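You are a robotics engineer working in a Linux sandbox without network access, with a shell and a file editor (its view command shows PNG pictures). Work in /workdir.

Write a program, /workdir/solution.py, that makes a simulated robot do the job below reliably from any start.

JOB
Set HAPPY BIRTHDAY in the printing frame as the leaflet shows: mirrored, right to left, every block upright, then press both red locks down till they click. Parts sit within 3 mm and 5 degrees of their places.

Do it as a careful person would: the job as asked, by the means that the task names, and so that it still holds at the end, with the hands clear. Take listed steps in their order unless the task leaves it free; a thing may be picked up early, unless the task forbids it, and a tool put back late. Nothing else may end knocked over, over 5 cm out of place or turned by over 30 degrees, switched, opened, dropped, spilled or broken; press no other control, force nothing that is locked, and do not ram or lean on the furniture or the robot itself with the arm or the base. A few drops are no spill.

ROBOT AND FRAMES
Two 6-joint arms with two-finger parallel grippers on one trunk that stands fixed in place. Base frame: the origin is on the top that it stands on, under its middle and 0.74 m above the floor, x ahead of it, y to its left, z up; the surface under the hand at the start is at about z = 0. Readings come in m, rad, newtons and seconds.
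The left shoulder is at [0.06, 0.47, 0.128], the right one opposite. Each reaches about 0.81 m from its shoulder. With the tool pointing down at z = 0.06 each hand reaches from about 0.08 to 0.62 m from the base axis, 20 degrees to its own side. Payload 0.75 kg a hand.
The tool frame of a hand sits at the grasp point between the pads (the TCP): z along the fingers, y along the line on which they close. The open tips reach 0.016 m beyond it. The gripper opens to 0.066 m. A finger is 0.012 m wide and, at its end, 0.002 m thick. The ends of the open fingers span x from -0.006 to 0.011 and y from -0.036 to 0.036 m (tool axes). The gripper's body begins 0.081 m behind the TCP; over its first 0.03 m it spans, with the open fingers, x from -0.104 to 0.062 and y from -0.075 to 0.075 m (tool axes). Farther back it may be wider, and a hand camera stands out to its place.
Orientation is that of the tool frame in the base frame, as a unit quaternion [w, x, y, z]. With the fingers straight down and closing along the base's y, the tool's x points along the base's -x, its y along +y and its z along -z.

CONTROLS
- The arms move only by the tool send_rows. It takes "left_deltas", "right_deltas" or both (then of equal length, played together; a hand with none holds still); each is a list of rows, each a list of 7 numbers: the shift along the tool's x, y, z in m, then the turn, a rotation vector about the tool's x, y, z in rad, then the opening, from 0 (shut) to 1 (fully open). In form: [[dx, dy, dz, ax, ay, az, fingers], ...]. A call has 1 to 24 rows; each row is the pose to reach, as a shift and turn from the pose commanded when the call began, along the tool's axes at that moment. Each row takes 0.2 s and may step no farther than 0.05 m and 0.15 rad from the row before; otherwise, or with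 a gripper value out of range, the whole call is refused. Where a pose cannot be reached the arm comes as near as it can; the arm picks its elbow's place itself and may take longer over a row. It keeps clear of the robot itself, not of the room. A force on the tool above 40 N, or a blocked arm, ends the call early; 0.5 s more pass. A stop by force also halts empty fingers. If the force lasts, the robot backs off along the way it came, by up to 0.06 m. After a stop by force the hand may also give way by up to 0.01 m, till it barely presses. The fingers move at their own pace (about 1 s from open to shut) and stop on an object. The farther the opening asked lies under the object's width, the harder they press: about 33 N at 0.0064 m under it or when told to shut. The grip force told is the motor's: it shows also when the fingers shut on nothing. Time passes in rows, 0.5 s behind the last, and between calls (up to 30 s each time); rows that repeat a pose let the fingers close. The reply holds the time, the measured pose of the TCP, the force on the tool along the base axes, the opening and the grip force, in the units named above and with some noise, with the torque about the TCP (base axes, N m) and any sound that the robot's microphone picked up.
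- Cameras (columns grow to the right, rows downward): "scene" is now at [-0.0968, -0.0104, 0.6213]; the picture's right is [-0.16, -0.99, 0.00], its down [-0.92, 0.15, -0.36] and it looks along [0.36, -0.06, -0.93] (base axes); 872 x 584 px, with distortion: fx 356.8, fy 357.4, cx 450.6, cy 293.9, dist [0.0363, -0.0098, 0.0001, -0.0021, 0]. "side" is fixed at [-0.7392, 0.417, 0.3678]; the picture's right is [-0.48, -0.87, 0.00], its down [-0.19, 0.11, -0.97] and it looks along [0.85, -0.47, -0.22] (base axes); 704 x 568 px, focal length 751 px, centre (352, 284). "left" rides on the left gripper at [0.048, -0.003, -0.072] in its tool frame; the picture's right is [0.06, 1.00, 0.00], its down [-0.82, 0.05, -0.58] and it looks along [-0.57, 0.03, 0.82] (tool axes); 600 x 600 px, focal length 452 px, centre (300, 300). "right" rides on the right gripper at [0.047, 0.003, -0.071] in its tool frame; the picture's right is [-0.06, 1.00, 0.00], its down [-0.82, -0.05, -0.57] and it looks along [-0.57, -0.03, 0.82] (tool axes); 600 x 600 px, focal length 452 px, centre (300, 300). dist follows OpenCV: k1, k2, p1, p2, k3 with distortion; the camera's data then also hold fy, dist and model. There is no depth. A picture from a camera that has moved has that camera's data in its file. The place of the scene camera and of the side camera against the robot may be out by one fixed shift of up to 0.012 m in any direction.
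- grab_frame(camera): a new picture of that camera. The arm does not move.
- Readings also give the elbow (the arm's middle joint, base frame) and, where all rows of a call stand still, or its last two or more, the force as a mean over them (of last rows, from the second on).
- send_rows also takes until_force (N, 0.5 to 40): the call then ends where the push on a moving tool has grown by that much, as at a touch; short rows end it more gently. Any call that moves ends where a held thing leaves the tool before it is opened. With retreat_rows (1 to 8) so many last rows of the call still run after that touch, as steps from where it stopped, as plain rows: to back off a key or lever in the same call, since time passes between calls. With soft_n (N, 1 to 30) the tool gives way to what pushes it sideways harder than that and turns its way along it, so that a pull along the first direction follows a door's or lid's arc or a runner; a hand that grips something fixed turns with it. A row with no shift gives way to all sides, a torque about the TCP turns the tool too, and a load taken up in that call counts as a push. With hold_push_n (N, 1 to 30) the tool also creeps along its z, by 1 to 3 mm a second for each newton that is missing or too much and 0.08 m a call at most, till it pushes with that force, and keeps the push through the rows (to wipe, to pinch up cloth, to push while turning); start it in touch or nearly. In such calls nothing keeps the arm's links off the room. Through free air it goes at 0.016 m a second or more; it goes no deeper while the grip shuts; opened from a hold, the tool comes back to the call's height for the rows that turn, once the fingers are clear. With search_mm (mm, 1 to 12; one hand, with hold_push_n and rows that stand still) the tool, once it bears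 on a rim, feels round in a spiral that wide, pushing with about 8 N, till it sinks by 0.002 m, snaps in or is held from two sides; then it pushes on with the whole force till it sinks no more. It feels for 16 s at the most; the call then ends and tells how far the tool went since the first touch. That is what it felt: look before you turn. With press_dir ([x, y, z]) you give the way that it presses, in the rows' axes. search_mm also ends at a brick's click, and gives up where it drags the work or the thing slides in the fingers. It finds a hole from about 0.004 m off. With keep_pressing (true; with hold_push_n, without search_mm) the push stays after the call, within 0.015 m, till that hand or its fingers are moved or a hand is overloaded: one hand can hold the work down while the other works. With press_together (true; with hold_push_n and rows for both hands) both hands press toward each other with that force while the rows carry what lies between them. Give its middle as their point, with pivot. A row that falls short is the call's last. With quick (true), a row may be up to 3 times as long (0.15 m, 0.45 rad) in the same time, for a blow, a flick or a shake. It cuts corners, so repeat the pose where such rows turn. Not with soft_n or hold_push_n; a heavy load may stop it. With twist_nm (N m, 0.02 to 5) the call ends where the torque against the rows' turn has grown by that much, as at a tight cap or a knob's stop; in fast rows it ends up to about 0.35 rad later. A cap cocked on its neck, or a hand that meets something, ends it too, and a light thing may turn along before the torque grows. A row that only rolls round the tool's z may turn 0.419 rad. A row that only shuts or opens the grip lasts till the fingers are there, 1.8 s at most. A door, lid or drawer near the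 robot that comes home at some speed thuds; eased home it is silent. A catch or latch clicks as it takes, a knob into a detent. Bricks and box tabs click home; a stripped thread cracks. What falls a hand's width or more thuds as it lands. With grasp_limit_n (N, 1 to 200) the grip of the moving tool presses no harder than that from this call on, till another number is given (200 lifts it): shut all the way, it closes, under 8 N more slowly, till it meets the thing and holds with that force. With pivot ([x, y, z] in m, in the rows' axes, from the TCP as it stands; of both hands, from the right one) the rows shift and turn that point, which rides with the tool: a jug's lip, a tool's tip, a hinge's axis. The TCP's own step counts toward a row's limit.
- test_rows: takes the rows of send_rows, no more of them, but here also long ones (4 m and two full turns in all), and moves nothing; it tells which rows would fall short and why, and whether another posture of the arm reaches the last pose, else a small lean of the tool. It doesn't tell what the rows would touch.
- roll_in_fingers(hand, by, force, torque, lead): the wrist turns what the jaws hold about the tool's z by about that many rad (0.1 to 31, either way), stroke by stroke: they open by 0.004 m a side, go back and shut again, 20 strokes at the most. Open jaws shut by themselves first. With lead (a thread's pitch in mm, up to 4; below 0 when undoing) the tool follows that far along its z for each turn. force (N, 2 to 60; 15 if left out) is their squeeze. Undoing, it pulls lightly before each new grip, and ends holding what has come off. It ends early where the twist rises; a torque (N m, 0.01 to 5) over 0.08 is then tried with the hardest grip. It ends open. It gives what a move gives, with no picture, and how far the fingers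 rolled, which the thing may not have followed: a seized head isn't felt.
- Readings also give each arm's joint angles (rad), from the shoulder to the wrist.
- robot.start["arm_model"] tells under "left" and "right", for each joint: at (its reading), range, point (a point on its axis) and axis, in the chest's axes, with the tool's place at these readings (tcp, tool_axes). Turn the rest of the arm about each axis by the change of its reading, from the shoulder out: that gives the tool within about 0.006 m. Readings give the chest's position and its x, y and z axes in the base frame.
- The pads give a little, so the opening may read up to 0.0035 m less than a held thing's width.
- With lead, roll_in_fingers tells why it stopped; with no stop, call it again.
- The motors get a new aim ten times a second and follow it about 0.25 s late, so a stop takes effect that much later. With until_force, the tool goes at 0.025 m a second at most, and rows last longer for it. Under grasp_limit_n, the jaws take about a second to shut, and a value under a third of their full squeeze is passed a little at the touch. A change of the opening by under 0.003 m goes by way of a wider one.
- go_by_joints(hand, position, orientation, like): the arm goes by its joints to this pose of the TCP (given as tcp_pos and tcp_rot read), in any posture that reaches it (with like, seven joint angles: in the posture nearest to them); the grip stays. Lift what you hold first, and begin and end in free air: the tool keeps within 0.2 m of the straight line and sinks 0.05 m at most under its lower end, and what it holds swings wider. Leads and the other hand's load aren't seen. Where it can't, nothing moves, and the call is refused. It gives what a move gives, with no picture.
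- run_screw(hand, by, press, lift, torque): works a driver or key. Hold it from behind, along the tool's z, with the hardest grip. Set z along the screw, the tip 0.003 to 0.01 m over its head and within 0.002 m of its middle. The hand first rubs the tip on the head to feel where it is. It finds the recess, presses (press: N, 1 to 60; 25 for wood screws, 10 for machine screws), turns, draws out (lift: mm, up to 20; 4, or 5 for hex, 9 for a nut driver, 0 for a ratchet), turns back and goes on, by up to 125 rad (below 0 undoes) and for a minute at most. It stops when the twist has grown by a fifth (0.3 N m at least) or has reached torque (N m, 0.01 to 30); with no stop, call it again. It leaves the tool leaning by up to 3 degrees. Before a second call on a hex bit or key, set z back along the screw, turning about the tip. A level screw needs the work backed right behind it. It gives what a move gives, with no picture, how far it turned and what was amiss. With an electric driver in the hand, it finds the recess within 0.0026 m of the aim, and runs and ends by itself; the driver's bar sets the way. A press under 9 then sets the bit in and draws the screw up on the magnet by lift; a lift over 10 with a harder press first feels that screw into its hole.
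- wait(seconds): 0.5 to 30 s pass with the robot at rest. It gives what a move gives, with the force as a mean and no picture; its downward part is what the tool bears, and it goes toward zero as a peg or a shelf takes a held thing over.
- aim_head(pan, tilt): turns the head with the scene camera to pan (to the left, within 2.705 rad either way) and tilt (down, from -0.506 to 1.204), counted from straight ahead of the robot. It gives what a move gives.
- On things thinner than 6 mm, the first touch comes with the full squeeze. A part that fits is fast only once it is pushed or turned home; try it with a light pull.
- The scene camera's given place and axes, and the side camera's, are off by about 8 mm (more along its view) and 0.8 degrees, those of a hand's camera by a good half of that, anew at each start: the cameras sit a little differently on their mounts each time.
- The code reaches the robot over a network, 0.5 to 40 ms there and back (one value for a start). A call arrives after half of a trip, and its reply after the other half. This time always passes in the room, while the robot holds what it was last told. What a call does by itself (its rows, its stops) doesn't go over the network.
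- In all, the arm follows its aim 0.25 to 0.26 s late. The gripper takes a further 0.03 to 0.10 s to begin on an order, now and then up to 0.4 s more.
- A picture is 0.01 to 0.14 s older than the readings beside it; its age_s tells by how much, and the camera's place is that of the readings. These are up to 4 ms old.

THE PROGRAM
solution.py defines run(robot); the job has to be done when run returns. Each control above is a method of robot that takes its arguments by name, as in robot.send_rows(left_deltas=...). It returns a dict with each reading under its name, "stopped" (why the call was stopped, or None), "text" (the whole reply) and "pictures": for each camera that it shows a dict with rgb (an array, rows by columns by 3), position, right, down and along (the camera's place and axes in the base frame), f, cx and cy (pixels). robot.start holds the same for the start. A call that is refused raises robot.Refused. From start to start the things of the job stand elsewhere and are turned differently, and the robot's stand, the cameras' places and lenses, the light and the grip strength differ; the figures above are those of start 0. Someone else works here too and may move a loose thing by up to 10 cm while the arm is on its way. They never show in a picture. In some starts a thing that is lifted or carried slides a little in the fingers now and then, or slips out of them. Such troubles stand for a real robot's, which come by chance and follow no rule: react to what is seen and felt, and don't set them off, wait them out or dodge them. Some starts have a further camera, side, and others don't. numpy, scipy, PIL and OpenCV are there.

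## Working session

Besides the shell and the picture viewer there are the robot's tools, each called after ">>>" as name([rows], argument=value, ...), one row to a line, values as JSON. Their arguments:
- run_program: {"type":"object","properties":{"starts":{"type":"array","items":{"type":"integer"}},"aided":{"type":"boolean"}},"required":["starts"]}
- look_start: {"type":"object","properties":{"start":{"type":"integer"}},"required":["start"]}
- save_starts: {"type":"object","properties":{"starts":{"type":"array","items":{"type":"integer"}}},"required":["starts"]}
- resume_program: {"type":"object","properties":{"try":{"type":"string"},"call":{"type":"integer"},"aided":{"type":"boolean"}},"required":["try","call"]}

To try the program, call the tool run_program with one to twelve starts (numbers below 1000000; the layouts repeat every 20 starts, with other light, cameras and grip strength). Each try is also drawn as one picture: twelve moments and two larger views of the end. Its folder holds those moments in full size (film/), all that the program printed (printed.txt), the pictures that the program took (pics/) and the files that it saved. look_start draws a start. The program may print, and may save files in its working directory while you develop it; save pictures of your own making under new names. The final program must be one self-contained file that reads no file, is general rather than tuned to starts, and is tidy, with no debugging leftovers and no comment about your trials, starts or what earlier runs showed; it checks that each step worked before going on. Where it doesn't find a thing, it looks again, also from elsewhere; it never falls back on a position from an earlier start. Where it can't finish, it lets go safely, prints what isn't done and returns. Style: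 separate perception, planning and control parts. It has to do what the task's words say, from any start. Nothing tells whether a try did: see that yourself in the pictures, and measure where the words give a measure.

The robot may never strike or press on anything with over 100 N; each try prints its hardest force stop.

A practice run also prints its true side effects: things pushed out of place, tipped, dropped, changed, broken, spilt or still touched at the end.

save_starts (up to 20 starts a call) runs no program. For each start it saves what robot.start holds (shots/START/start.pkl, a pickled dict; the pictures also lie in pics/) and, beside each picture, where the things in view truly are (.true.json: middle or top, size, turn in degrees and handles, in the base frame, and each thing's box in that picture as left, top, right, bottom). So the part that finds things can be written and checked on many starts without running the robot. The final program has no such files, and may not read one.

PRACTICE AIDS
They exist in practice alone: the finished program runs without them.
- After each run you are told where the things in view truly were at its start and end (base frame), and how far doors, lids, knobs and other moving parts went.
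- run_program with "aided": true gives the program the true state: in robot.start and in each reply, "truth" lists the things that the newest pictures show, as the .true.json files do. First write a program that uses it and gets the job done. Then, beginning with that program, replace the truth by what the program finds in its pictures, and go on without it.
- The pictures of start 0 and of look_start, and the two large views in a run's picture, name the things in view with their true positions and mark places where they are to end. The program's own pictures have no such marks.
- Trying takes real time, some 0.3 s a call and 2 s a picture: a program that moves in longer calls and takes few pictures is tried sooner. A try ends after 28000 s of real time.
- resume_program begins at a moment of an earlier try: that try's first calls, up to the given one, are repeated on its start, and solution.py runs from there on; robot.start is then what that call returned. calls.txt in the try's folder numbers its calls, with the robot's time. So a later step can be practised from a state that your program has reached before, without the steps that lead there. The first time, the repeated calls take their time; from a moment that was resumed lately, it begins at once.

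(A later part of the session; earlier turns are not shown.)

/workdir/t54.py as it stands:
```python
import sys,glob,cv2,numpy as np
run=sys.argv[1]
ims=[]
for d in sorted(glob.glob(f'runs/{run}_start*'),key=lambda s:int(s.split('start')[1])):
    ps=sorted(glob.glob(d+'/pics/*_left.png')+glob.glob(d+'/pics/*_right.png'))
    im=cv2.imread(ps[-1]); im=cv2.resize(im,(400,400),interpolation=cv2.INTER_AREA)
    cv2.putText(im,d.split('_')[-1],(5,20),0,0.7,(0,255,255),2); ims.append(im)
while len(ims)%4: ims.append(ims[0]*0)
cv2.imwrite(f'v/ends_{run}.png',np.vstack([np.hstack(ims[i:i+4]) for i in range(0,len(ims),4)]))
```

View /workdir/v/a.png

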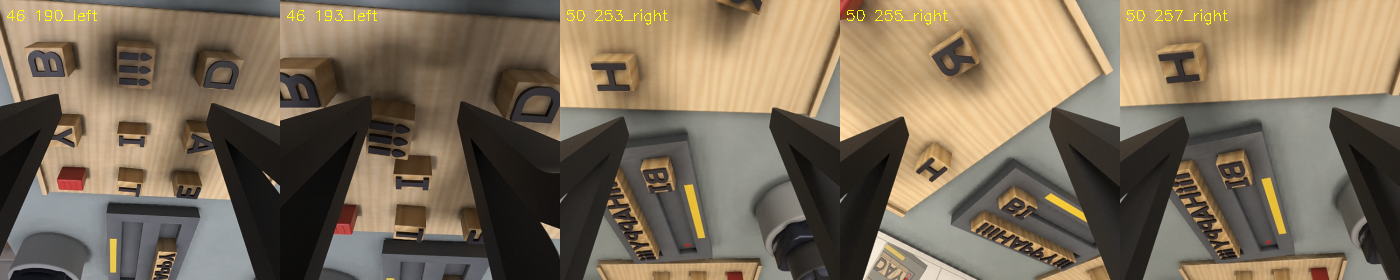

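>>> run_program(starts=[1052,2153,3254,4355,5456,6557,7658,8759,9860,10961,55549,77765], aided=false)

```text
start 1052: the program ran to its end; ended at 494 s after 401 calls; force stops 0; side effects: none; picture: runs/025_start1052/film.png
truly, at the start (base frame, m): printing frame middle [0.163, -0.006, 0.009], turned -86.0 degrees; candle ornament block middle [0.12, -0.235, 0.02], turned -90.0 degrees; letter h block middle [0.18, -0.175, 0.02], turned -88.0 degrees; letter a block middle [0.173, 0.251, 0.02], turned -100.0 degrees; letter p block middle [0.06, -0.175, 0.02], turned -94.0 degrees; letter p block middle [0.06, -0.295, 0.02], turned -87.0 degrees; letter y block middle [0.24, -0.235, 0.02], turned -88.0 degrees; candle ornament block middle [0.121, 0.317, 0.02], turned -97.0 degrees; letter b block middle [0.061, 0.325, 0.02], turned -93.0 degrees; letter i block middle [0.114, 0.258, 0.02], turned -96.0 degrees; letter r block middle [0.12, -0.175, 0.02], turned -84.0 degrees; letter t block middle [0.106, 0.198, 0.02], turned -101.0 degrees; letter h block middle [0.18, -0.235, 0.02], turned -89.0 degrees; letter d block middle [0.181, 0.31, 0.02], turned -97.0 degrees; letter a block middle [0.06, -0.235, 0.02], turned -92.0 degrees; letter y block middle [0.054, 0.265, 0.02], turned -96.0 degrees
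truly, at the end (base frame, m): printing frame middle [0.163, -0.006, 0.009], turned -86.0 degrees; candle ornament block middle [0.192, -0.079, 0.02], turned -86.0 degrees; letter h block middle [0.138, -0.013, 0.02], turned -86.0 degrees; letter a block middle [0.135, 0.03, 0.02], turned -86.0 degrees; letter p block middle [0.186, 0.007, 0.02], turned -86.0 degrees; letter p block middle [0.188, -0.011, 0.02], turned -86.0 degrees; letter y block middle [0.185, 0.028, 0.02], turned -86.0 degrees; candle ornament block middle [0.184, 0.053, 0.02], turned -86.0 degrees; letter b block middle [0.143, -0.086, 0.02], turned -86.0 degrees; letter i block middle [0.142, -0.07, 0.02], turned -86.0 degrees; letter r block middle [0.141, -0.054, 0.02], turned -86.0 degrees; letter t block middle [0.139, -0.034, 0.02], turned -86.0 degrees; letter h block middle [0.191, -0.054, 0.02], turned -86.0 degrees; letter d block middle [0.137, 0.008, 0.02], turned -86.0 degrees; letter a block middle [0.189, -0.032, 0.02], turned -86.0 degrees; letter y block middle [0.134, 0.052, 0.02], turned -86.0 degrees
Both rows are set and locked.
Clicks heard: 2

start 2153: the program ran to its end; ended at 504 s after 414 calls; force stops 0; side effects: none; picture: runs/025_start2153/film.png
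truly, at the start (base frame, m): printing frame middle [0.173, 0.004, 0.009], turned -77.0 degrees; candle ornament block middle [0.12, -0.235, 0.02], turned -90.0 degrees; letter h block middle [0.18, -0.175, 0.02], turned -88.0 degrees; letter a block middle [0.172, 0.247, 0.02], turned -97.0 degrees; letter p block middle [0.06, -0.175, 0.02], turned -94.0 degrees; letter p block middle [0.06, -0.295, 0.02], turned -87.0 degrees; letter y block middle [0.24, -0.235, 0.02], turned -88.0 degrees; candle ornament block middle [0.116, 0.311, 0.02], turned -94.0 degrees; letter b block middle [0.057, 0.315, 0.02], turned -90.0 degrees; letter i block middle [0.112, 0.251, 0.02], turned -93.0 degrees; letter r block middle [0.12, -0.175, 0.02], turned -84.0 degrees; letter t block middle [0.108, 0.191, 0.02], turned -97.0 degrees; letter h block middle [0.18, -0.235, 0.02], turned -89.0 degrees; letter d block middle [0.176, 0.307, 0.02], turned -94.0 degrees; letter a block middle [0.06, -0.235, 0.02], turned -92.0 degrees; letter y block middle [0.053, 0.255, 0.02], turned -93.0 degrees
truly, at the end (base frame, m): printing frame middle [0.173, 0.004, 0.009], turned -77.0 degrees; candle ornament block middle [0.213, -0.063, 0.02], turned -77.0 degrees; letter h block middle [0.149, -0.007, 0.02], turned -77.0 degrees; letter a block middle [0.14, 0.036, 0.02], turned -77.0 degrees; letter p block middle [0.194, 0.021, 0.02], turned -77.0 degrees; letter p block middle [0.198, 0.003, 0.02], turned -77.0 degrees; letter y block middle [0.19, 0.041, 0.02], turned -77.0 degrees; candle ornament block middle [0.184, 0.066, 0.02], turned -77.0 degrees; letter b block middle [0.165, -0.078, 0.02], turned -77.0 degrees; letter i block middle [0.162, -0.062, 0.02], turned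 -77.0 degrees; letter r block middle [0.158, -0.046, 0.02], turned -77.0 degrees; letter t block middle [0.154, -0.026, 0.02], turned -77.0 degrees; letter h block middle [0.208, -0.039, 0.02], turned -77.0 degrees; letter d block middle [0.145, 0.014, 0.02], turned -77.0 degrees; letter a block middle [0.203, -0.018, 0.02], turned -77.0 degrees; letter y block middle [0.135, 0.058, 0.02], turned -77.0 degrees
Both rows are set and locked.
Clicks heard: 2

start 3254: the program ran to its end; ended at 489 s after 409 calls; force stops 0; side effects: none; picture: runs/025_start3254/film.png
truly, at the start (base frame, m): printing frame middle [0.172, 0.003, 0.009], turned -93.0 degrees; candle ornament block middle [0.12, -0.235, 0.02], turned -86.0 degrees; letter h block middle [0.176, -0.171, 0.02], turned -84.0 degrees; letter a block middle [0.174, 0.249, 0.02], turned -95.0 degrees; letter p block middle [0.056, -0.18, 0.02], turned -90.0 degrees; letter p block middle [0.065, -0.299, 0.02], turned -82.0 degrees; letter y block middle [0.24, -0.227, 0.02], turned -84.0 degrees; candle ornament block middle [0.117, 0.312, 0.02], turned -92.0 degrees; letter b block middle [0.057, 0.314, 0.02], turned -89.0 degrees; letter i block middle [0.114, 0.252, 0.02], turned -92.0 degrees; letter r block middle [0.116, -0.175, 0.02], turned -80.0 degrees; letter t block middle [0.112, 0.192, 0.02], turned -96.0 degrees; letter h block middle [0.18, -0.231, 0.02], turned -85.0 degrees; letter d block middle [0.177, 0.309, 0.02], turned -93.0 degrees; letter a block middle [0.061, -0.24, 0.02], turned -88.0 degrees; letter y block middle [0.054, 0.254, 0.02], turned -91.0 degrees
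truly, at the end (base frame, m): printing frame middle [0.172, 0.003, 0.009], turned -93.0 degrees; candle ornament block middle [0.193, -0.073, 0.02], turned -93.0 degrees; letter h block middle [0.146, -0.002, 0.02], turned -93.0 degrees; letter a block middle [0.149, 0.042, 0.02], turned -93.0 degrees; letter p block middle [0.197, 0.013, 0.02], turned -93.0 degrees; letter p block middle [0.196, -0.006, 0.02], turned -93.0 degrees; letter y block middle [0.198, 0.034, 0.02], turned -93.0 degrees; candle ornament block middle [0.2, 0.059, 0.02], turned -93.0 degrees; letter b block middle [0.143, -0.075, 0.02], turned -93.0 degrees; letter i block middle [0.144, -0.059, 0.02], turned -93.0 degrees; letter r block middle [0.144, -0.042, 0.02], turned -93.0 degrees; letter t block middle [0.146, -0.022, 0.02], turned -93.0 degrees; letter h block middle [0.194, -0.049, 0.02], turned -93.0 degrees; letter d block middle [0.148, 0.019, 0.02], turned -93.0 degrees; letter a block middle [0.195, -0.027, 0.02], turned -93.0 degrees; letter y block middle [0.15, 0.064, 0.02], turned -93.0 degrees
Both rows are set and locked.
Clicks heard: 2

start 4355: the program ran to its end; ended at 499 s after 413 calls; force stops 0; side effects: none; picture: runs/025_start4355/film.png
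truly, at the start (base frame, m): printing frame middle [0.185, 0.013, 0.009], turned -94.0 degrees; candle ornament block middle [0.123, -0.228, 0.02], turned -89.0 degrees; letter h block middle [0.182, -0.167, 0.02], turned -87.0 degrees; letter a block middle [0.181, 0.249, 0.02], turned -94.0 degrees; letter p block middle [0.062, -0.17, 0.02], turned -93.0 degrees; letter p block middle [0.065, -0.29, 0.02], turned -85.0 degrees; letter y block middle [0.243, -0.225, 0.02], turned -87.0 degrees; candle ornament block middle [0.122, 0.31, 0.02], turned -91.0 degrees; letter b block middle [0.062, 0.311, 0.02], turned -87.0 degrees; letter i block middle [0.121, 0.25, 0.02], turned -91.0 degrees; letter r block middle [0.122, -0.168, 0.02], turned -83.0 degrees; letter t block middle [0.12, 0.19, 0.02], turned -95.0 degrees; letter h block middle [0.183, -0.227, 0.02], turned -88.0 degrees; letter d block middle [0.182, 0.309, 0.02], turned -91.0 degrees; letter a block middle [0.063, -0.23, 0.02], turned -90.0 degrees; letter y block middle [0.061, 0.251, 0.02], turned -90.0 degrees
truly, at the end (base frame, m): printing frame middle [0.185, 0.013, 0.009], turned -94.0 degrees; candle ornament block middle [0.205, -0.063, 0.02], turned -94.0 degrees; letter h block middle [0.159, 0.009, 0.02], turned -94.0 degrees; letter a block middle [0.163, 0.052, 0.02], turned -94.0 degrees; letter p block middle [0.21, 0.023, 0.02], turned -94.0 degrees; letter p block middle [0.209, 0.004, 0.02], turned -94.0 degrees; letter y block middle [0.212, 0.043, 0.02], turned -94.0 degrees; candle ornament block middle [0.214, 0.068, 0.02], turned -94.0 degrees; letter b block middle [0.155, -0.064, 0.02], turned -94.0 degrees; letter i block middle [0.156, -0.048, 0.02], turned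 -94.0 degrees; letter r block middle [0.157, -0.031, 0.02], turned -94.0 degrees; letter t block middle [0.158, -0.011, 0.02], turned -94.0 degrees; letter h block middle [0.206, -0.039, 0.02], turned -94.0 degrees; letter d block middle [0.161, 0.03, 0.02], turned -94.0 degrees; letter a block middle [0.208, -0.017, 0.02], turned -94.0 degrees; letter y block middle [0.164, 0.075, 0.02], turned -94.0 degrees
Both rows are set and locked.
Clicks heard: 2

start 5456: the program ran to its end; ended at 510 s after 426 calls; force stops 0; side effects: none; picture: runs/025_start5456/film.png
truly, at the start (base frame, m): printing frame middle [0.153, 0.004, 0.009], turned -97.0 degrees; candle ornament block middle [0.12, -0.235, 0.02], turned -90.0 degrees; letter h block middle [0.18, -0.175, 0.02], turned -88.0 degrees; letter a block middle [0.172, 0.245, 0.02], turned -96.0 degrees; letter p block middle [0.06, -0.175, 0.02], turned -94.0 degrees; letter p block middle [0.06, -0.295, 0.02], turned -87.0 degrees; letter y block middle [0.24, -0.235, 0.02], turned -88.0 degrees; candle ornament block middle [0.116, 0.308, 0.02], turned -93.0 degrees; letter b block middle [0.056, 0.312, 0.02], turned -90.0 degrees; letter i block middle [0.112, 0.248, 0.02], turned -93.0 degrees; letter r block middle [0.12, -0.175, 0.02], turned -84.0 degrees; letter t block middle [0.109, 0.189, 0.02], turned -97.0 degrees; letter h block middle [0.18, -0.235, 0.02], turned -89.0 degrees; letter d block middle [0.176, 0.305, 0.02], turned -94.0 degrees; letter a block middle [0.06, -0.235, 0.02], turned -92.0 degrees; letter y block middle [0.052, 0.252, 0.02], turned -92.0 degrees
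truly, at the end (base frame, m): printing frame middle [0.153, 0.004, 0.009], turned -97.0 degrees; candle ornament block middle [0.169, -0.074, 0.02], turned -97.0 degrees; letter h block middle [0.128, 0.001, 0.02], turned -97.0 degrees; letter a block middle [0.133, 0.044, 0.02], turned -97.0 degrees; letter p block middle [0.179, 0.012, 0.02], turned -97.0 degrees; letter p block middle [0.177, -0.007, 0.02], turned -97.0 degrees; letter y block middle [0.182, 0.033, 0.02], turned -97.0 degrees; candle ornament block middle [0.185, 0.057, 0.02], turned -97.0 degrees; letter b block middle [0.12, -0.072, 0.02], turned -97.0 degrees; letter i block middle [0.122, -0.056, 0.02], turned -97.0 degrees; letter r block middle [0.123, -0.039, 0.02], turned -97.0 degrees; letter t block middle [0.126, -0.019, 0.02], turned -97.0 degrees; letter h block middle [0.172, -0.049, 0.02], turned -97.0 degrees; letter d block middle [0.131, 0.022, 0.02], turned -97.0 degrees; letter a block middle [0.175, -0.027, 0.02], turned -97.0 degrees; letter y block middle [0.136, 0.066, 0.02], turned -97.0 degrees
Both rows are set and locked.
Clicks heard: 2

start 6557: the program ran to its end; ended at 515 s after 434 calls; force stops 0; side effects: none; picture: runs/025_start6557/film.png
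truly, at the start (base frame, m): printing frame middle [0.151, -0.017, 0.009], turned -90.0 degrees; candle ornament block middle [0.12, -0.235, 0.02], turned -90.0 degrees; letter h block middle [0.18, -0.175, 0.02], turned -88.0 degrees; letter a block middle [0.178, 0.222, 0.02], turned -90.0 degrees; letter p block middle [0.06, -0.175, 0.02], turned -94.0 degrees; letter p block middle [0.06, -0.295, 0.02], turned -87.0 degrees; letter y block middle [0.24, -0.235, 0.02], turned -88.0 degrees; candle ornament block middle [0.116, 0.28, 0.02], turned -87.0 degrees; letter b block middle [0.056, 0.277, 0.02], turned -84.0 degrees; letter i block middle [0.118, 0.22, 0.02], turned -87.0 degrees; letter r block middle [0.12, -0.175, 0.02], turned -84.0 degrees; letter t block middle [0.121, 0.16, 0.02], turned -91.0 degrees; letter h block middle [0.18, -0.235, 0.02], turned -89.0 degrees; letter d block middle [0.176, 0.282, 0.02], turned -88.0 degrees; letter a block middle [0.06, -0.235, 0.02], turned -92.0 degrees; letter y block middle [0.058, 0.217, 0.02], turned -86.0 degrees
truly, at the end (base frame, m): printing frame middle [0.151, -0.017, 0.009], turned -90.0 degrees; candle ornament block middle [0.175, -0.092, 0.02], turned -90.0 degrees; letter h block middle [0.126, -0.023, 0.02], turned -90.0 degrees; letter a block middle [0.126, 0.02, 0.02], turned -90.0 degrees; letter p block middle [0.176, -0.006, 0.02], turned -90.0 degrees; letter p block middle [0.176, -0.025, 0.02], turned -90.0 degrees; letter y block middle [0.176, 0.015, 0.02], turned -90.0 degrees; candle ornament block middle [0.176, 0.04, 0.02], turned -90.0 degrees; letter b block middle [0.125, -0.096, 0.02], turned -90.0 degrees; letter i block middle [0.125, -0.08, 0.02], turned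 -90.0 degrees; letter r block middle [0.125, -0.063, 0.02], turned -90.0 degrees; letter t block middle [0.125, -0.043, 0.02], turned -90.0 degrees; letter h block middle [0.175, -0.068, 0.02], turned -90.0 degrees; letter d block middle [0.126, -0.002, 0.02], turned -90.0 degrees; letter a block middle [0.176, -0.046, 0.02], turned -90.0 degrees; letter y block middle [0.126, 0.043, 0.02], turned -90.0 degrees
Both rows are set and locked.
Clicks heard: 2

start 7658: the program ran to its end; ended at 511 s after 429 calls; force stops 0; side effects: none; picture: runs/025_start7658/film.png
truly, at the start (base frame, m): printing frame middle [0.161, -0.003, 0.009], turned -108.0 degrees; candle ornament block middle [0.124, -0.235, 0.02], turned -90.0 degrees; letter h block middle [0.184, -0.175, 0.02], turned -88.0 degrees; letter a block middle [0.184, 0.24, 0.02], turned -93.0 degrees; letter p block middle [0.064, -0.175, 0.02], turned -94.0 degrees; letter p block middle [0.065, -0.295, 0.02], turned -86.0 degrees; letter y block middle [0.244, -0.234, 0.02], turned -88.0 degrees; candle ornament block middle [0.124, 0.301, 0.02], turned -90.0 degrees; letter b block middle [0.064, 0.301, 0.02], turned -87.0 degrees; letter i block middle [0.124, 0.241, 0.02], turned -90.0 degrees; letter r block middle [0.124, -0.175, 0.02], turned -84.0 degrees; letter t block middle [0.124, 0.181, 0.02], turned -94.0 degrees; letter h block middle [0.184, -0.235, 0.02], turned -89.0 degrees; letter d block middle [0.184, 0.3, 0.02], turned -91.0 degrees; letter a block middle [0.064, -0.235, 0.02], turned -92.0 degrees; letter y block middle [0.064, 0.241, 0.02], turned -89.0 degrees
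truly, at the end (base frame, m): printing frame middle [0.161, -0.003, 0.009], turned -108.0 degrees; candle ornament block middle [0.162, -0.082, 0.02], turned -108.0 degrees; letter h block middle [0.135, -0.001, 0.02], turned -108.0 degrees; letter a block middle [0.148, 0.041, 0.02], turned -108.0 degrees; letter p block middle [0.188, 0.001, 0.02], turned -108.0 degrees; letter p block middle [0.183, -0.017, 0.02], turned -108.0 degrees; letter y block middle [0.194, 0.021, 0.02], turned -108.0 degrees; candle ornament block middle [0.202, 0.044, 0.02], turned -108.0 degrees; letter b block middle [0.113, -0.07, 0.02], turned -108.0 degrees; letter i block middle [0.118, -0.055, 0.02], turned -108.0 degrees; letter r block middle [0.123, -0.039, 0.02], turned -108.0 degrees; letter t block middle [0.129, -0.02, 0.02], turned -108.0 degrees; letter h block middle [0.17, -0.058, 0.02], turned -108.0 degrees; letter d block middle [0.142, 0.02, 0.02], turned -108.0 degrees; letter a block middle [0.176, -0.037, 0.02], turned -108.0 degrees; letter y block middle [0.155, 0.062, 0.02], turned -107.0 degrees
Both rows are set and locked.
Clicks heard: 2

start 8759: the program ran to its end; ended at 522 s after 436 calls; force stops 0; side effects: none; picture: runs/025_start8759/film.png
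truly, at the start (base frame, m): printing frame middle [0.15, 0.0, 0.009], turned -84.0 degrees; candle ornament block middle [0.12, -0.235, 0.02], turned -90.0 degrees; letter h block middle [0.18, -0.175, 0.02], turned -88.0 degrees; letter a block middle [0.178, 0.224, 0.02], turned -94.0 degrees; letter p block middle [0.06, -0.175, 0.02], turned -94.0 degrees; letter p block middle [0.06, -0.295, 0.02], turned -87.0 degrees; letter y block middle [0.24, -0.235, 0.02], turned -88.0 degrees; candle ornament block middle [0.119, 0.285, 0.02], turned -91.0 degrees; letter b block middle [0.059, 0.287, 0.02], turned -87.0 degrees; letter i block middle [0.118, 0.225, 0.02], turned -91.0 degrees; letter r block middle [0.12, -0.175, 0.02], turned -84.0 degrees; letter t block middle [0.116, 0.165, 0.02], turned -95.0 degrees; letter h block middle [0.18, -0.235, 0.02], turned -89.0 degrees; letter d block middle [0.179, 0.284, 0.02], turned -91.0 degrees; letter a block middle [0.06, -0.235, 0.02], turned -92.0 degrees; letter y block middle [0.058, 0.227, 0.02], turned -90.0 degrees
truly, at the end (base frame, m): printing frame middle [0.15, 0.0, 0.009], turned -84.0 degrees; candle ornament block middle [0.183, -0.072, 0.02], turned -84.0 degrees; letter h block middle [0.126, -0.008, 0.02], turned -84.0 degrees; letter a block middle [0.122, 0.035, 0.02], turned -84.0 degrees; letter p block middle [0.174, 0.014, 0.02], turned -84.0 degrees; letter p block middle [0.176, -0.005, 0.02], turned -84.0 degrees; letter y block middle [0.172, 0.035, 0.02], turned -84.0 degrees; candle ornament block middle [0.169, 0.059, 0.02], turned -84.0 degrees; letter b block middle [0.134, -0.081, 0.02], turned -84.0 degrees; letter i block middle [0.133, -0.065, 0.02], turned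 -84.0 degrees; letter r block middle [0.13, -0.049, 0.02], turned -84.0 degrees; letter t block middle [0.128, -0.029, 0.02], turned -84.0 degrees; letter h block middle [0.18, -0.048, 0.02], turned -84.0 degrees; letter d block middle [0.124, 0.013, 0.02], turned -84.0 degrees; letter a block middle [0.178, -0.026, 0.02], turned -84.0 degrees; letter y block middle [0.119, 0.057, 0.02], turned -84.0 degrees
Both rows are set and locked.
Clicks heard: 2

start 9860: the program ran to its end; ended at 493 s after 417 calls; force stops 0; side effects: none; picture: runs/025_start9860/film.png
truly, at the start (base frame, m): printing frame middle [0.161, 0.001, 0.009], turned -91.0 degrees; candle ornament block middle [0.12, -0.235, 0.02], turned -90.0 degrees; letter h block middle [0.18, -0.175, 0.02], turned -88.0 degrees; letter a block middle [0.175, 0.239, 0.02], turned -93.0 degrees; letter p block middle [0.06, -0.175, 0.02], turned -94.0 degrees; letter p block middle [0.06, -0.295, 0.02], turned -87.0 degrees; letter y block middle [0.24, -0.235, 0.02], turned -88.0 degrees; candle ornament block middle [0.115, 0.3, 0.02], turned -91.0 degrees; letter b block middle [0.055, 0.301, 0.02], turned -87.0 degrees; letter i block middle [0.115, 0.24, 0.02], turned -90.0 degrees; letter r block middle [0.12, -0.175, 0.02], turned -84.0 degrees; letter t block middle [0.114, 0.18, 0.02], turned -94.0 degrees; letter h block middle [0.18, -0.235, 0.02], turned -89.0 degrees; letter d block middle [0.175, 0.299, 0.02], turned -91.0 degrees; letter a block middle [0.06, -0.235, 0.02], turned -92.0 degrees; letter y block middle [0.055, 0.241, 0.02], turned -90.0 degrees
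truly, at the end (base frame, m): printing frame middle [0.161, 0.001, 0.009], turned -91.0 degrees; candle ornament block middle [0.185, -0.074, 0.02], turned -91.0 degrees; letter h block middle [0.136, -0.004, 0.02], turned -91.0 degrees; letter a block middle [0.137, 0.039, 0.02], turned -91.0 degrees; letter p block middle [0.186, 0.013, 0.02], turned -91.0 degrees; letter p block middle [0.186, -0.006, 0.02], turned -91.0 degrees; letter y block middle [0.187, 0.033, 0.02], turned -91.0 degrees; candle ornament block middle [0.187, 0.058, 0.02], turned -91.0 degrees; letter b block middle [0.135, -0.077, 0.02], turned -91.0 degrees; letter i block middle [0.135, -0.061, 0.02], turned -91.0 degrees; letter r block middle [0.135, -0.044, 0.02], turned -91.0 degrees; letter t block middle [0.136, -0.024, 0.02], turned -91.0 degrees; letter h block middle [0.185, -0.049, 0.02], turned -91.0 degrees; letter d block middle [0.137, 0.017, 0.02], turned -91.0 degrees; letter a block middle [0.185, -0.027, 0.02], turned -91.0 degrees; letter y block middle [0.137, 0.062, 0.02], turned -91.0 degrees
Both rows are set and locked.
Clicks heard: 2

start 10961: the program ran to its end; ended at 490 s after 408 calls; force stops 0; side effects: none; picture: runs/025_start10961/film.png
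truly, at the start (base frame, m): printing frame middle [0.156, -0.012, 0.009], turned -91.0 degrees; candle ornament block middle [0.12, -0.235, 0.02], turned -90.0 degrees; letter h block middle [0.18, -0.175, 0.02], turned -88.0 degrees; letter a block middle [0.173, 0.241, 0.02], turned -95.0 degrees; letter p block middle [0.06, -0.175, 0.02], turned -94.0 degrees; letter p block middle [0.06, -0.295, 0.02], turned -87.0 degrees; letter y block middle [0.24, -0.235, 0.02], turned -88.0 degrees; candle ornament block middle [0.115, 0.303, 0.02], turned -92.0 degrees; letter b block middle [0.055, 0.306, 0.02], turned -88.0 degrees; letter i block middle [0.113, 0.243, 0.02], turned -92.0 degrees; letter r block middle [0.12, -0.175, 0.02], turned -84.0 degrees; letter t block middle [0.11, 0.183, 0.02], turned -96.0 degrees; letter h block middle [0.18, -0.235, 0.02], turned -89.0 degrees; letter d block middle [0.175, 0.301, 0.02], turned -92.0 degrees; letter a block middle [0.06, -0.235, 0.02], turned -92.0 degrees; letter y block middle [0.053, 0.246, 0.02], turned -91.0 degrees
truly, at the end (base frame, m): printing frame middle [0.156, -0.012, 0.009], turned -91.0 degrees; candle ornament block middle [0.179, -0.088, 0.02], turned -91.0 degrees; letter h block middle [0.131, -0.017, 0.02], turned -91.0 degrees; letter a block middle [0.132, 0.026, 0.02], turned -91.0 degrees; letter p block middle [0.181, -0.001, 0.02], turned -91.0 degrees; letter p block middle [0.181, -0.02, 0.02], turned -91.0 degrees; letter y block middle [0.182, 0.019, 0.02], turned -91.0 degrees; candle ornament block middle [0.183, 0.044, 0.02], turned -91.0 degrees; letter b block middle [0.13, -0.091, 0.02], turned -91.0 degrees; letter i block middle [0.13, -0.074, 0.02], turned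 -91.0 degrees; letter r block middle [0.13, -0.058, 0.02], turned -91.0 degrees; letter t block middle [0.131, -0.038, 0.02], turned -91.0 degrees; letter h block middle [0.18, -0.063, 0.02], turned -91.0 degrees; letter d block middle [0.132, 0.004, 0.02], turned -91.0 degrees; letter a block middle [0.18, -0.041, 0.02], turned -91.0 degrees; letter y block middle [0.133, 0.049, 0.02], turned -91.0 degrees
Both rows are set and locked.
Clicks heard: 2

start 55549: the program ran to its end; ended at 549 s after 453 calls; force stops 0; side effects: none; picture: runs/025_start55549/film.png
truly, at the start (base frame, m): printing frame middle [0.156, 0.017, 0.009], turned -88.0 degrees; candle ornament block middle [0.1, -0.242, 0.02], turned -74.0 degrees; letter h block middle [0.142, -0.168, 0.02], turned -73.0 degrees; letter a block middle [0.18, 0.235, 0.02], turned -93.0 degrees; letter p block middle [0.026, -0.2, 0.02], turned -79.0 degrees; letter p block middle [0.058, -0.316, 0.02], turned -71.0 degrees; letter y block middle [0.216, -0.21, 0.02], turned -73.0 degrees; candle ornament block middle [0.12, 0.295, 0.02], turned -90.0 degrees; letter b block middle [0.06, 0.295, 0.02], turned -86.0 degrees; letter i block middle [0.12, 0.235, 0.02], turned -89.0 degrees; letter r block middle [0.084, -0.184, 0.02], turned -69.0 degrees; letter t block middle [0.12, 0.175, 0.02], turned -94.0 degrees; letter h block middle [0.158, -0.226, 0.02], turned -74.0 degrees; letter d block middle [0.18, 0.295, 0.02], turned -90.0 degrees; letter a block middle [0.042, -0.258, 0.02], turned -76.0 degrees; letter y block middle [0.06, 0.235, 0.02], turned -89.0 degrees
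truly, at the end (base frame, m): printing frame middle [0.156, 0.017, 0.009], turned -88.0 degrees; candle ornament block middle [0.184, -0.057, 0.02], turned -88.0 degrees; letter h block middle [0.131, 0.01, 0.02], turned -88.0 degrees; letter a block middle [0.131, 0.054, 0.02], turned -88.0 degrees; letter p block middle [0.181, 0.029, 0.02], turned -88.0 degrees; letter p block middle [0.181, 0.01, 0.02], turned -88.0 degrees; letter y block middle [0.18, 0.05, 0.02], turned -88.0 degrees; candle ornament block middle [0.18, 0.075, 0.02], turned -88.0 degrees; letter b block middle [0.134, -0.063, 0.02], turned -88.0 degrees; letter i block middle [0.134, -0.047, 0.02], turned -88.0 degrees; letter r block middle [0.133, -0.03, 0.02], turned -88.0 degrees; letter t block middle [0.132, -0.01, 0.02], turned -88.0 degrees; letter h block middle [0.183, -0.033, 0.02], turned -88.0 degrees; letter d block middle [0.131, 0.031, 0.02], turned -88.0 degrees; letter a block middle [0.182, -0.011, 0.02], turned -88.0 degrees; letter y block middle [0.13, 0.076, 0.02], turned -88.0 degrees
candle block in the far row: the candle block no longer lies as it did
Both rows are set and locked.
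Clicks heard: 2

start 77765: the program ran to its end; ended at 493 s after 408 calls; force stops 0; side effects: none; picture: runs/025_start77765/film.png
truly, at the start (base frame, m): printing frame middle [0.147, 0.011, 0.009], turned -89.0 degrees; candle ornament block middle [0.123, -0.24, 0.02], turned -90.0 degrees; letter h block middle [0.183, -0.18, 0.02], turned -88.0 degrees; letter a block middle [0.18, 0.235, 0.02], turned -93.0 degrees; letter p block middle [0.063, -0.18, 0.02], turned -94.0 degrees; letter p block middle [0.063, -0.3, 0.02], turned -86.0 degrees; letter y block middle [0.243, -0.24, 0.02], turned -88.0 degrees; candle ornament block middle [0.12, 0.295, 0.02], turned -90.0 degrees; letter b block middle [0.06, 0.295, 0.02], turned -86.0 degrees; letter i block middle [0.12, 0.235, 0.02], turned -89.0 degrees; letter r block middle [0.123, -0.18, 0.02], turned -84.0 degrees; letter t block middle [0.12, 0.175, 0.02], turned -94.0 degrees; letter h block middle [0.183, -0.24, 0.02], turned -89.0 degrees; letter d block middle [0.18, 0.295, 0.02], turned -90.0 degrees; letter a block middle [0.063, -0.24, 0.02], turned -92.0 degrees; letter y block middle [0.06, 0.235, 0.02], turned -89.0 degrees
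truly, at the end (base frame, m): printing frame middle [0.147, 0.011, 0.009], turned -89.0 degrees; candle ornament block middle [0.173, -0.063, 0.02], turned -89.0 degrees; letter h block middle [0.122, 0.005, 0.02], turned -89.0 degrees; letter a block middle [0.121, 0.048, 0.02], turned -89.0 degrees; letter p block middle [0.171, 0.024, 0.02], turned -89.0 degrees; letter p block middle [0.172, 0.005, 0.02], turned -89.0 degrees; letter y block middle [0.171, 0.044, 0.02], turned -89.0 degrees; candle ornament block middle [0.171, 0.069, 0.02], turned -89.0 degrees; letter b block middle [0.124, -0.068, 0.02], turned -89.0 degrees; letter i block middle [0.123, -0.052, 0.02], turned -89.0 degrees; letter r block middle [0.123, -0.035, 0.02], turned -89.0 degrees; letter t block middle [0.122, -0.015, 0.02], turned -89.0 degrees; letter h block middle [0.173, -0.038, 0.02], turned -89.0 degrees; letter d block middle [0.122, 0.026, 0.02], turned -89.0 degrees; letter a block middle [0.172, -0.016, 0.02], turned -89.0 degrees; letter y block middle [0.121, 0.071, 0.02], turned -89.0 degrees
Both rows are set and locked.
Clicks heard: 2
```

```bash
cd /workdir && python3 - <<'E'
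s=open('t60.py').read()
new='''runs={
1052:"163 -6 -86 192 -79 138 -13 135 30 186 7 188 -11 185 28 184 53 143 -86 142 -70 141 -54 139 -34 191 -54 137 8 189 -32 134 52",
2153:"173 4 -77 213 -63 149 -7 140 36 194 21 198 3 190 41 184 66 165 -78 162 -62 158 -46 154 -26 208 -39 145 14 203 -18 135 58",
3254:"172 3 -93 193 -73 146 -2 149 42 197 13 196 -6 198 34 200 59 143 -75 144 -59 144 -42 146 -22 194 -49 148 19 195 -27 150 64",
4355:"185 13 -94 205 -63 159 9 163 52 210 23 209 4 212 43 214 68 155 -64 156 -48 157 -31 158 -11 206 -39 161 30 208 -17 164 75",
5456:"153 4 -97 169 -74 128 1 133 44 179 12 177 -7 182 33 185 57 120 -72 122 -56 123 -39 126 -19 172 -49 131 22 175 -27 136 66",
6557:"151 -17 -90 175 -92 126 -23 126 20 176 -6 176 -25 176 15 176 40 125 -96 125 -80 125 -63 125 -43 175 -68 126 -2 176 -46 126 43",
7658:"161 -3 -108 162 -82 135 -1 148 41 188 1 183 -17 194 21 202 44 113 -70 118 -55 123 -39 129 -20 170 -58 142 20 176 -37 155 62",
8759:"150 0 -84 183 -72 126 -8 122 35 174 14 176 -5 172 35 169 59 134 -81 133 -65 130 -49 128 -29 180 -48 124 13 178 -26 119 57",
9860:"161 1 -91 185 -74 136 -4 137 39 186 13 186 -6 187 33 187 58 135 -77 135 -61 135 -44 136 -24 185 -49 137 17 185 -27 137 62",
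10961:"156 -12 -91 179 -88 131 -17 132 26 181 -1 181 -20 182 19 183 44 130 -91 130 -74 130 -58 131 -38 180 -63 132 4 180 -41 133 49",
55549:"156 17 -88 184 -57 131 10 131 54 181 29 181 10 180 50 180 75 134 -63 134 -47 133 -30 132 -10 183 -33 131 31 182 -11 130 76",
77765:"147 11 -89 173 -63 122 5 121 48 171 24 172 5 171 44 171 69 124 -68 123 -52 123 -35 122 -15 173 -38 122 26 172 -16 121 71"}
'''
exec(s[:s.index('runs={')]+new+s[s.index('slots=S'):])
E
echo; python3 t54.py 025; python3 -c "
import cv2; im=cv2.imread('/workdir/v/ends_025.png'); cv2.imwrite('/workdir/v/ends_025.png',cv2.resize(im,None,fx=.75,fy=.75,interpolation=cv2.INTER_AREA))"
cmp solution.py runs/025_start77765/solution.py && cmp solution.py runs/024_start44/solution.py && echo same; grep -n -i "open(\|pickle\|truth\|note(\|# dev\|start [0-9]\|trial\b" solution.py | head; ls runs/025_start55549/pics | grep png | sed 's/.png//; s/_left/L/; s/_right/R/' | sed -n 14,62p | tr '\n' ' '
```

```text
1052 15 worst 1.2 mm; 2153 15 worst 2.0 mm; 3254 15 worst 0.8 mm; 4355 15 worst 1.1 mm; 5456 15 worst 1.6 mm; 6557 15 worst 1.3 mm; 7658 15 worst 1.4 mm; 8759 15 worst 1.3 mm; 9860 15 worst 1.5 mm; 10961 15 worst 1.2 mm; 55549 15 worst 1.3 mm; 77765 15 worst 1.4 mm; 
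same
462:    def misses(trial):
463:        return np.concatenate([match.misses(trial) for match in matches])
1005:        trial, frame = unpack(x)
1006:        return np.array([(frame.inv @ trial.tool(joints) @ trial.mount @ seen).step for joints, seen, _ in sightings])
037R 039R 041R 044R 046R 048R 052R 055R 061R 063R 069R 073R 076R 083R 086R 095R 099R 102R 108R 110R 116R 120R 123R 129R 131R 138R 141R 144R 150R 152R 160R 164R 167R 176R 179R 190R 196L 199L 202L 204L 207L 212L 214L 216L 218L 222L 225L 230L 233L 
```

View /workdir/v/ends_025.png

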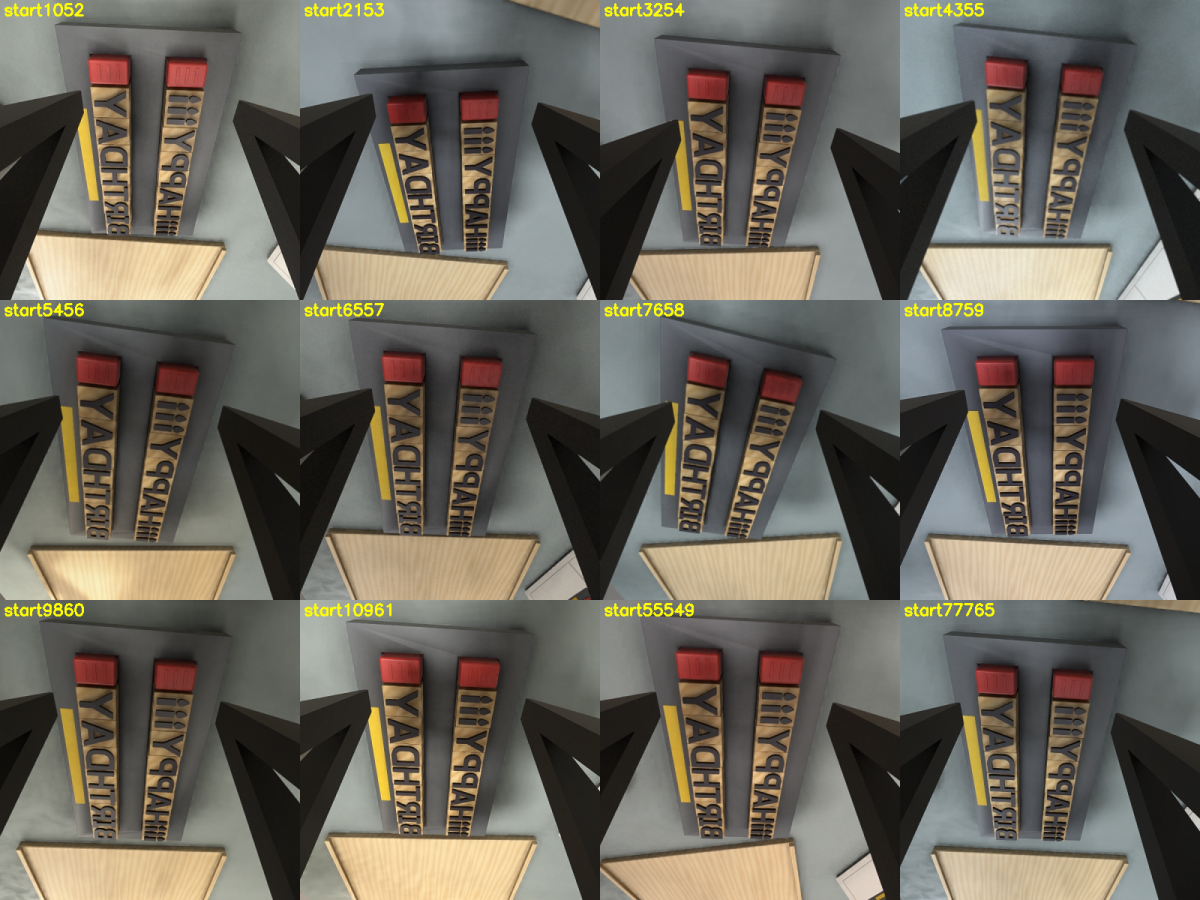

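```bash
cd /workdir && python3 -c "
import cv2,numpy as np
cv2.imwrite('v/a.png',np.hstack([cv2.resize(cv2.imread(f'runs/025_start55549/pics/{n}_left.png'),(280,280),interpolation=cv2.INTER_AREA) for n in (196,199,204)]))"
```

```text
(no output)
```

View /workdir/v/a.png

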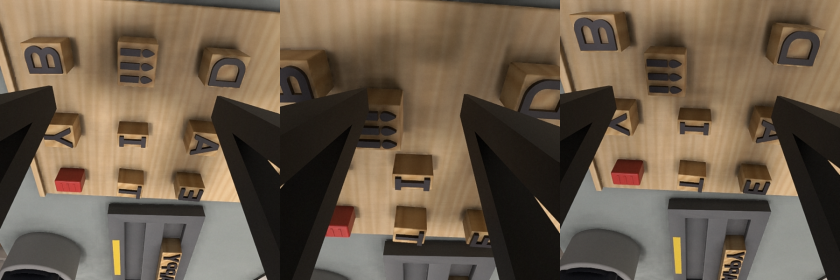

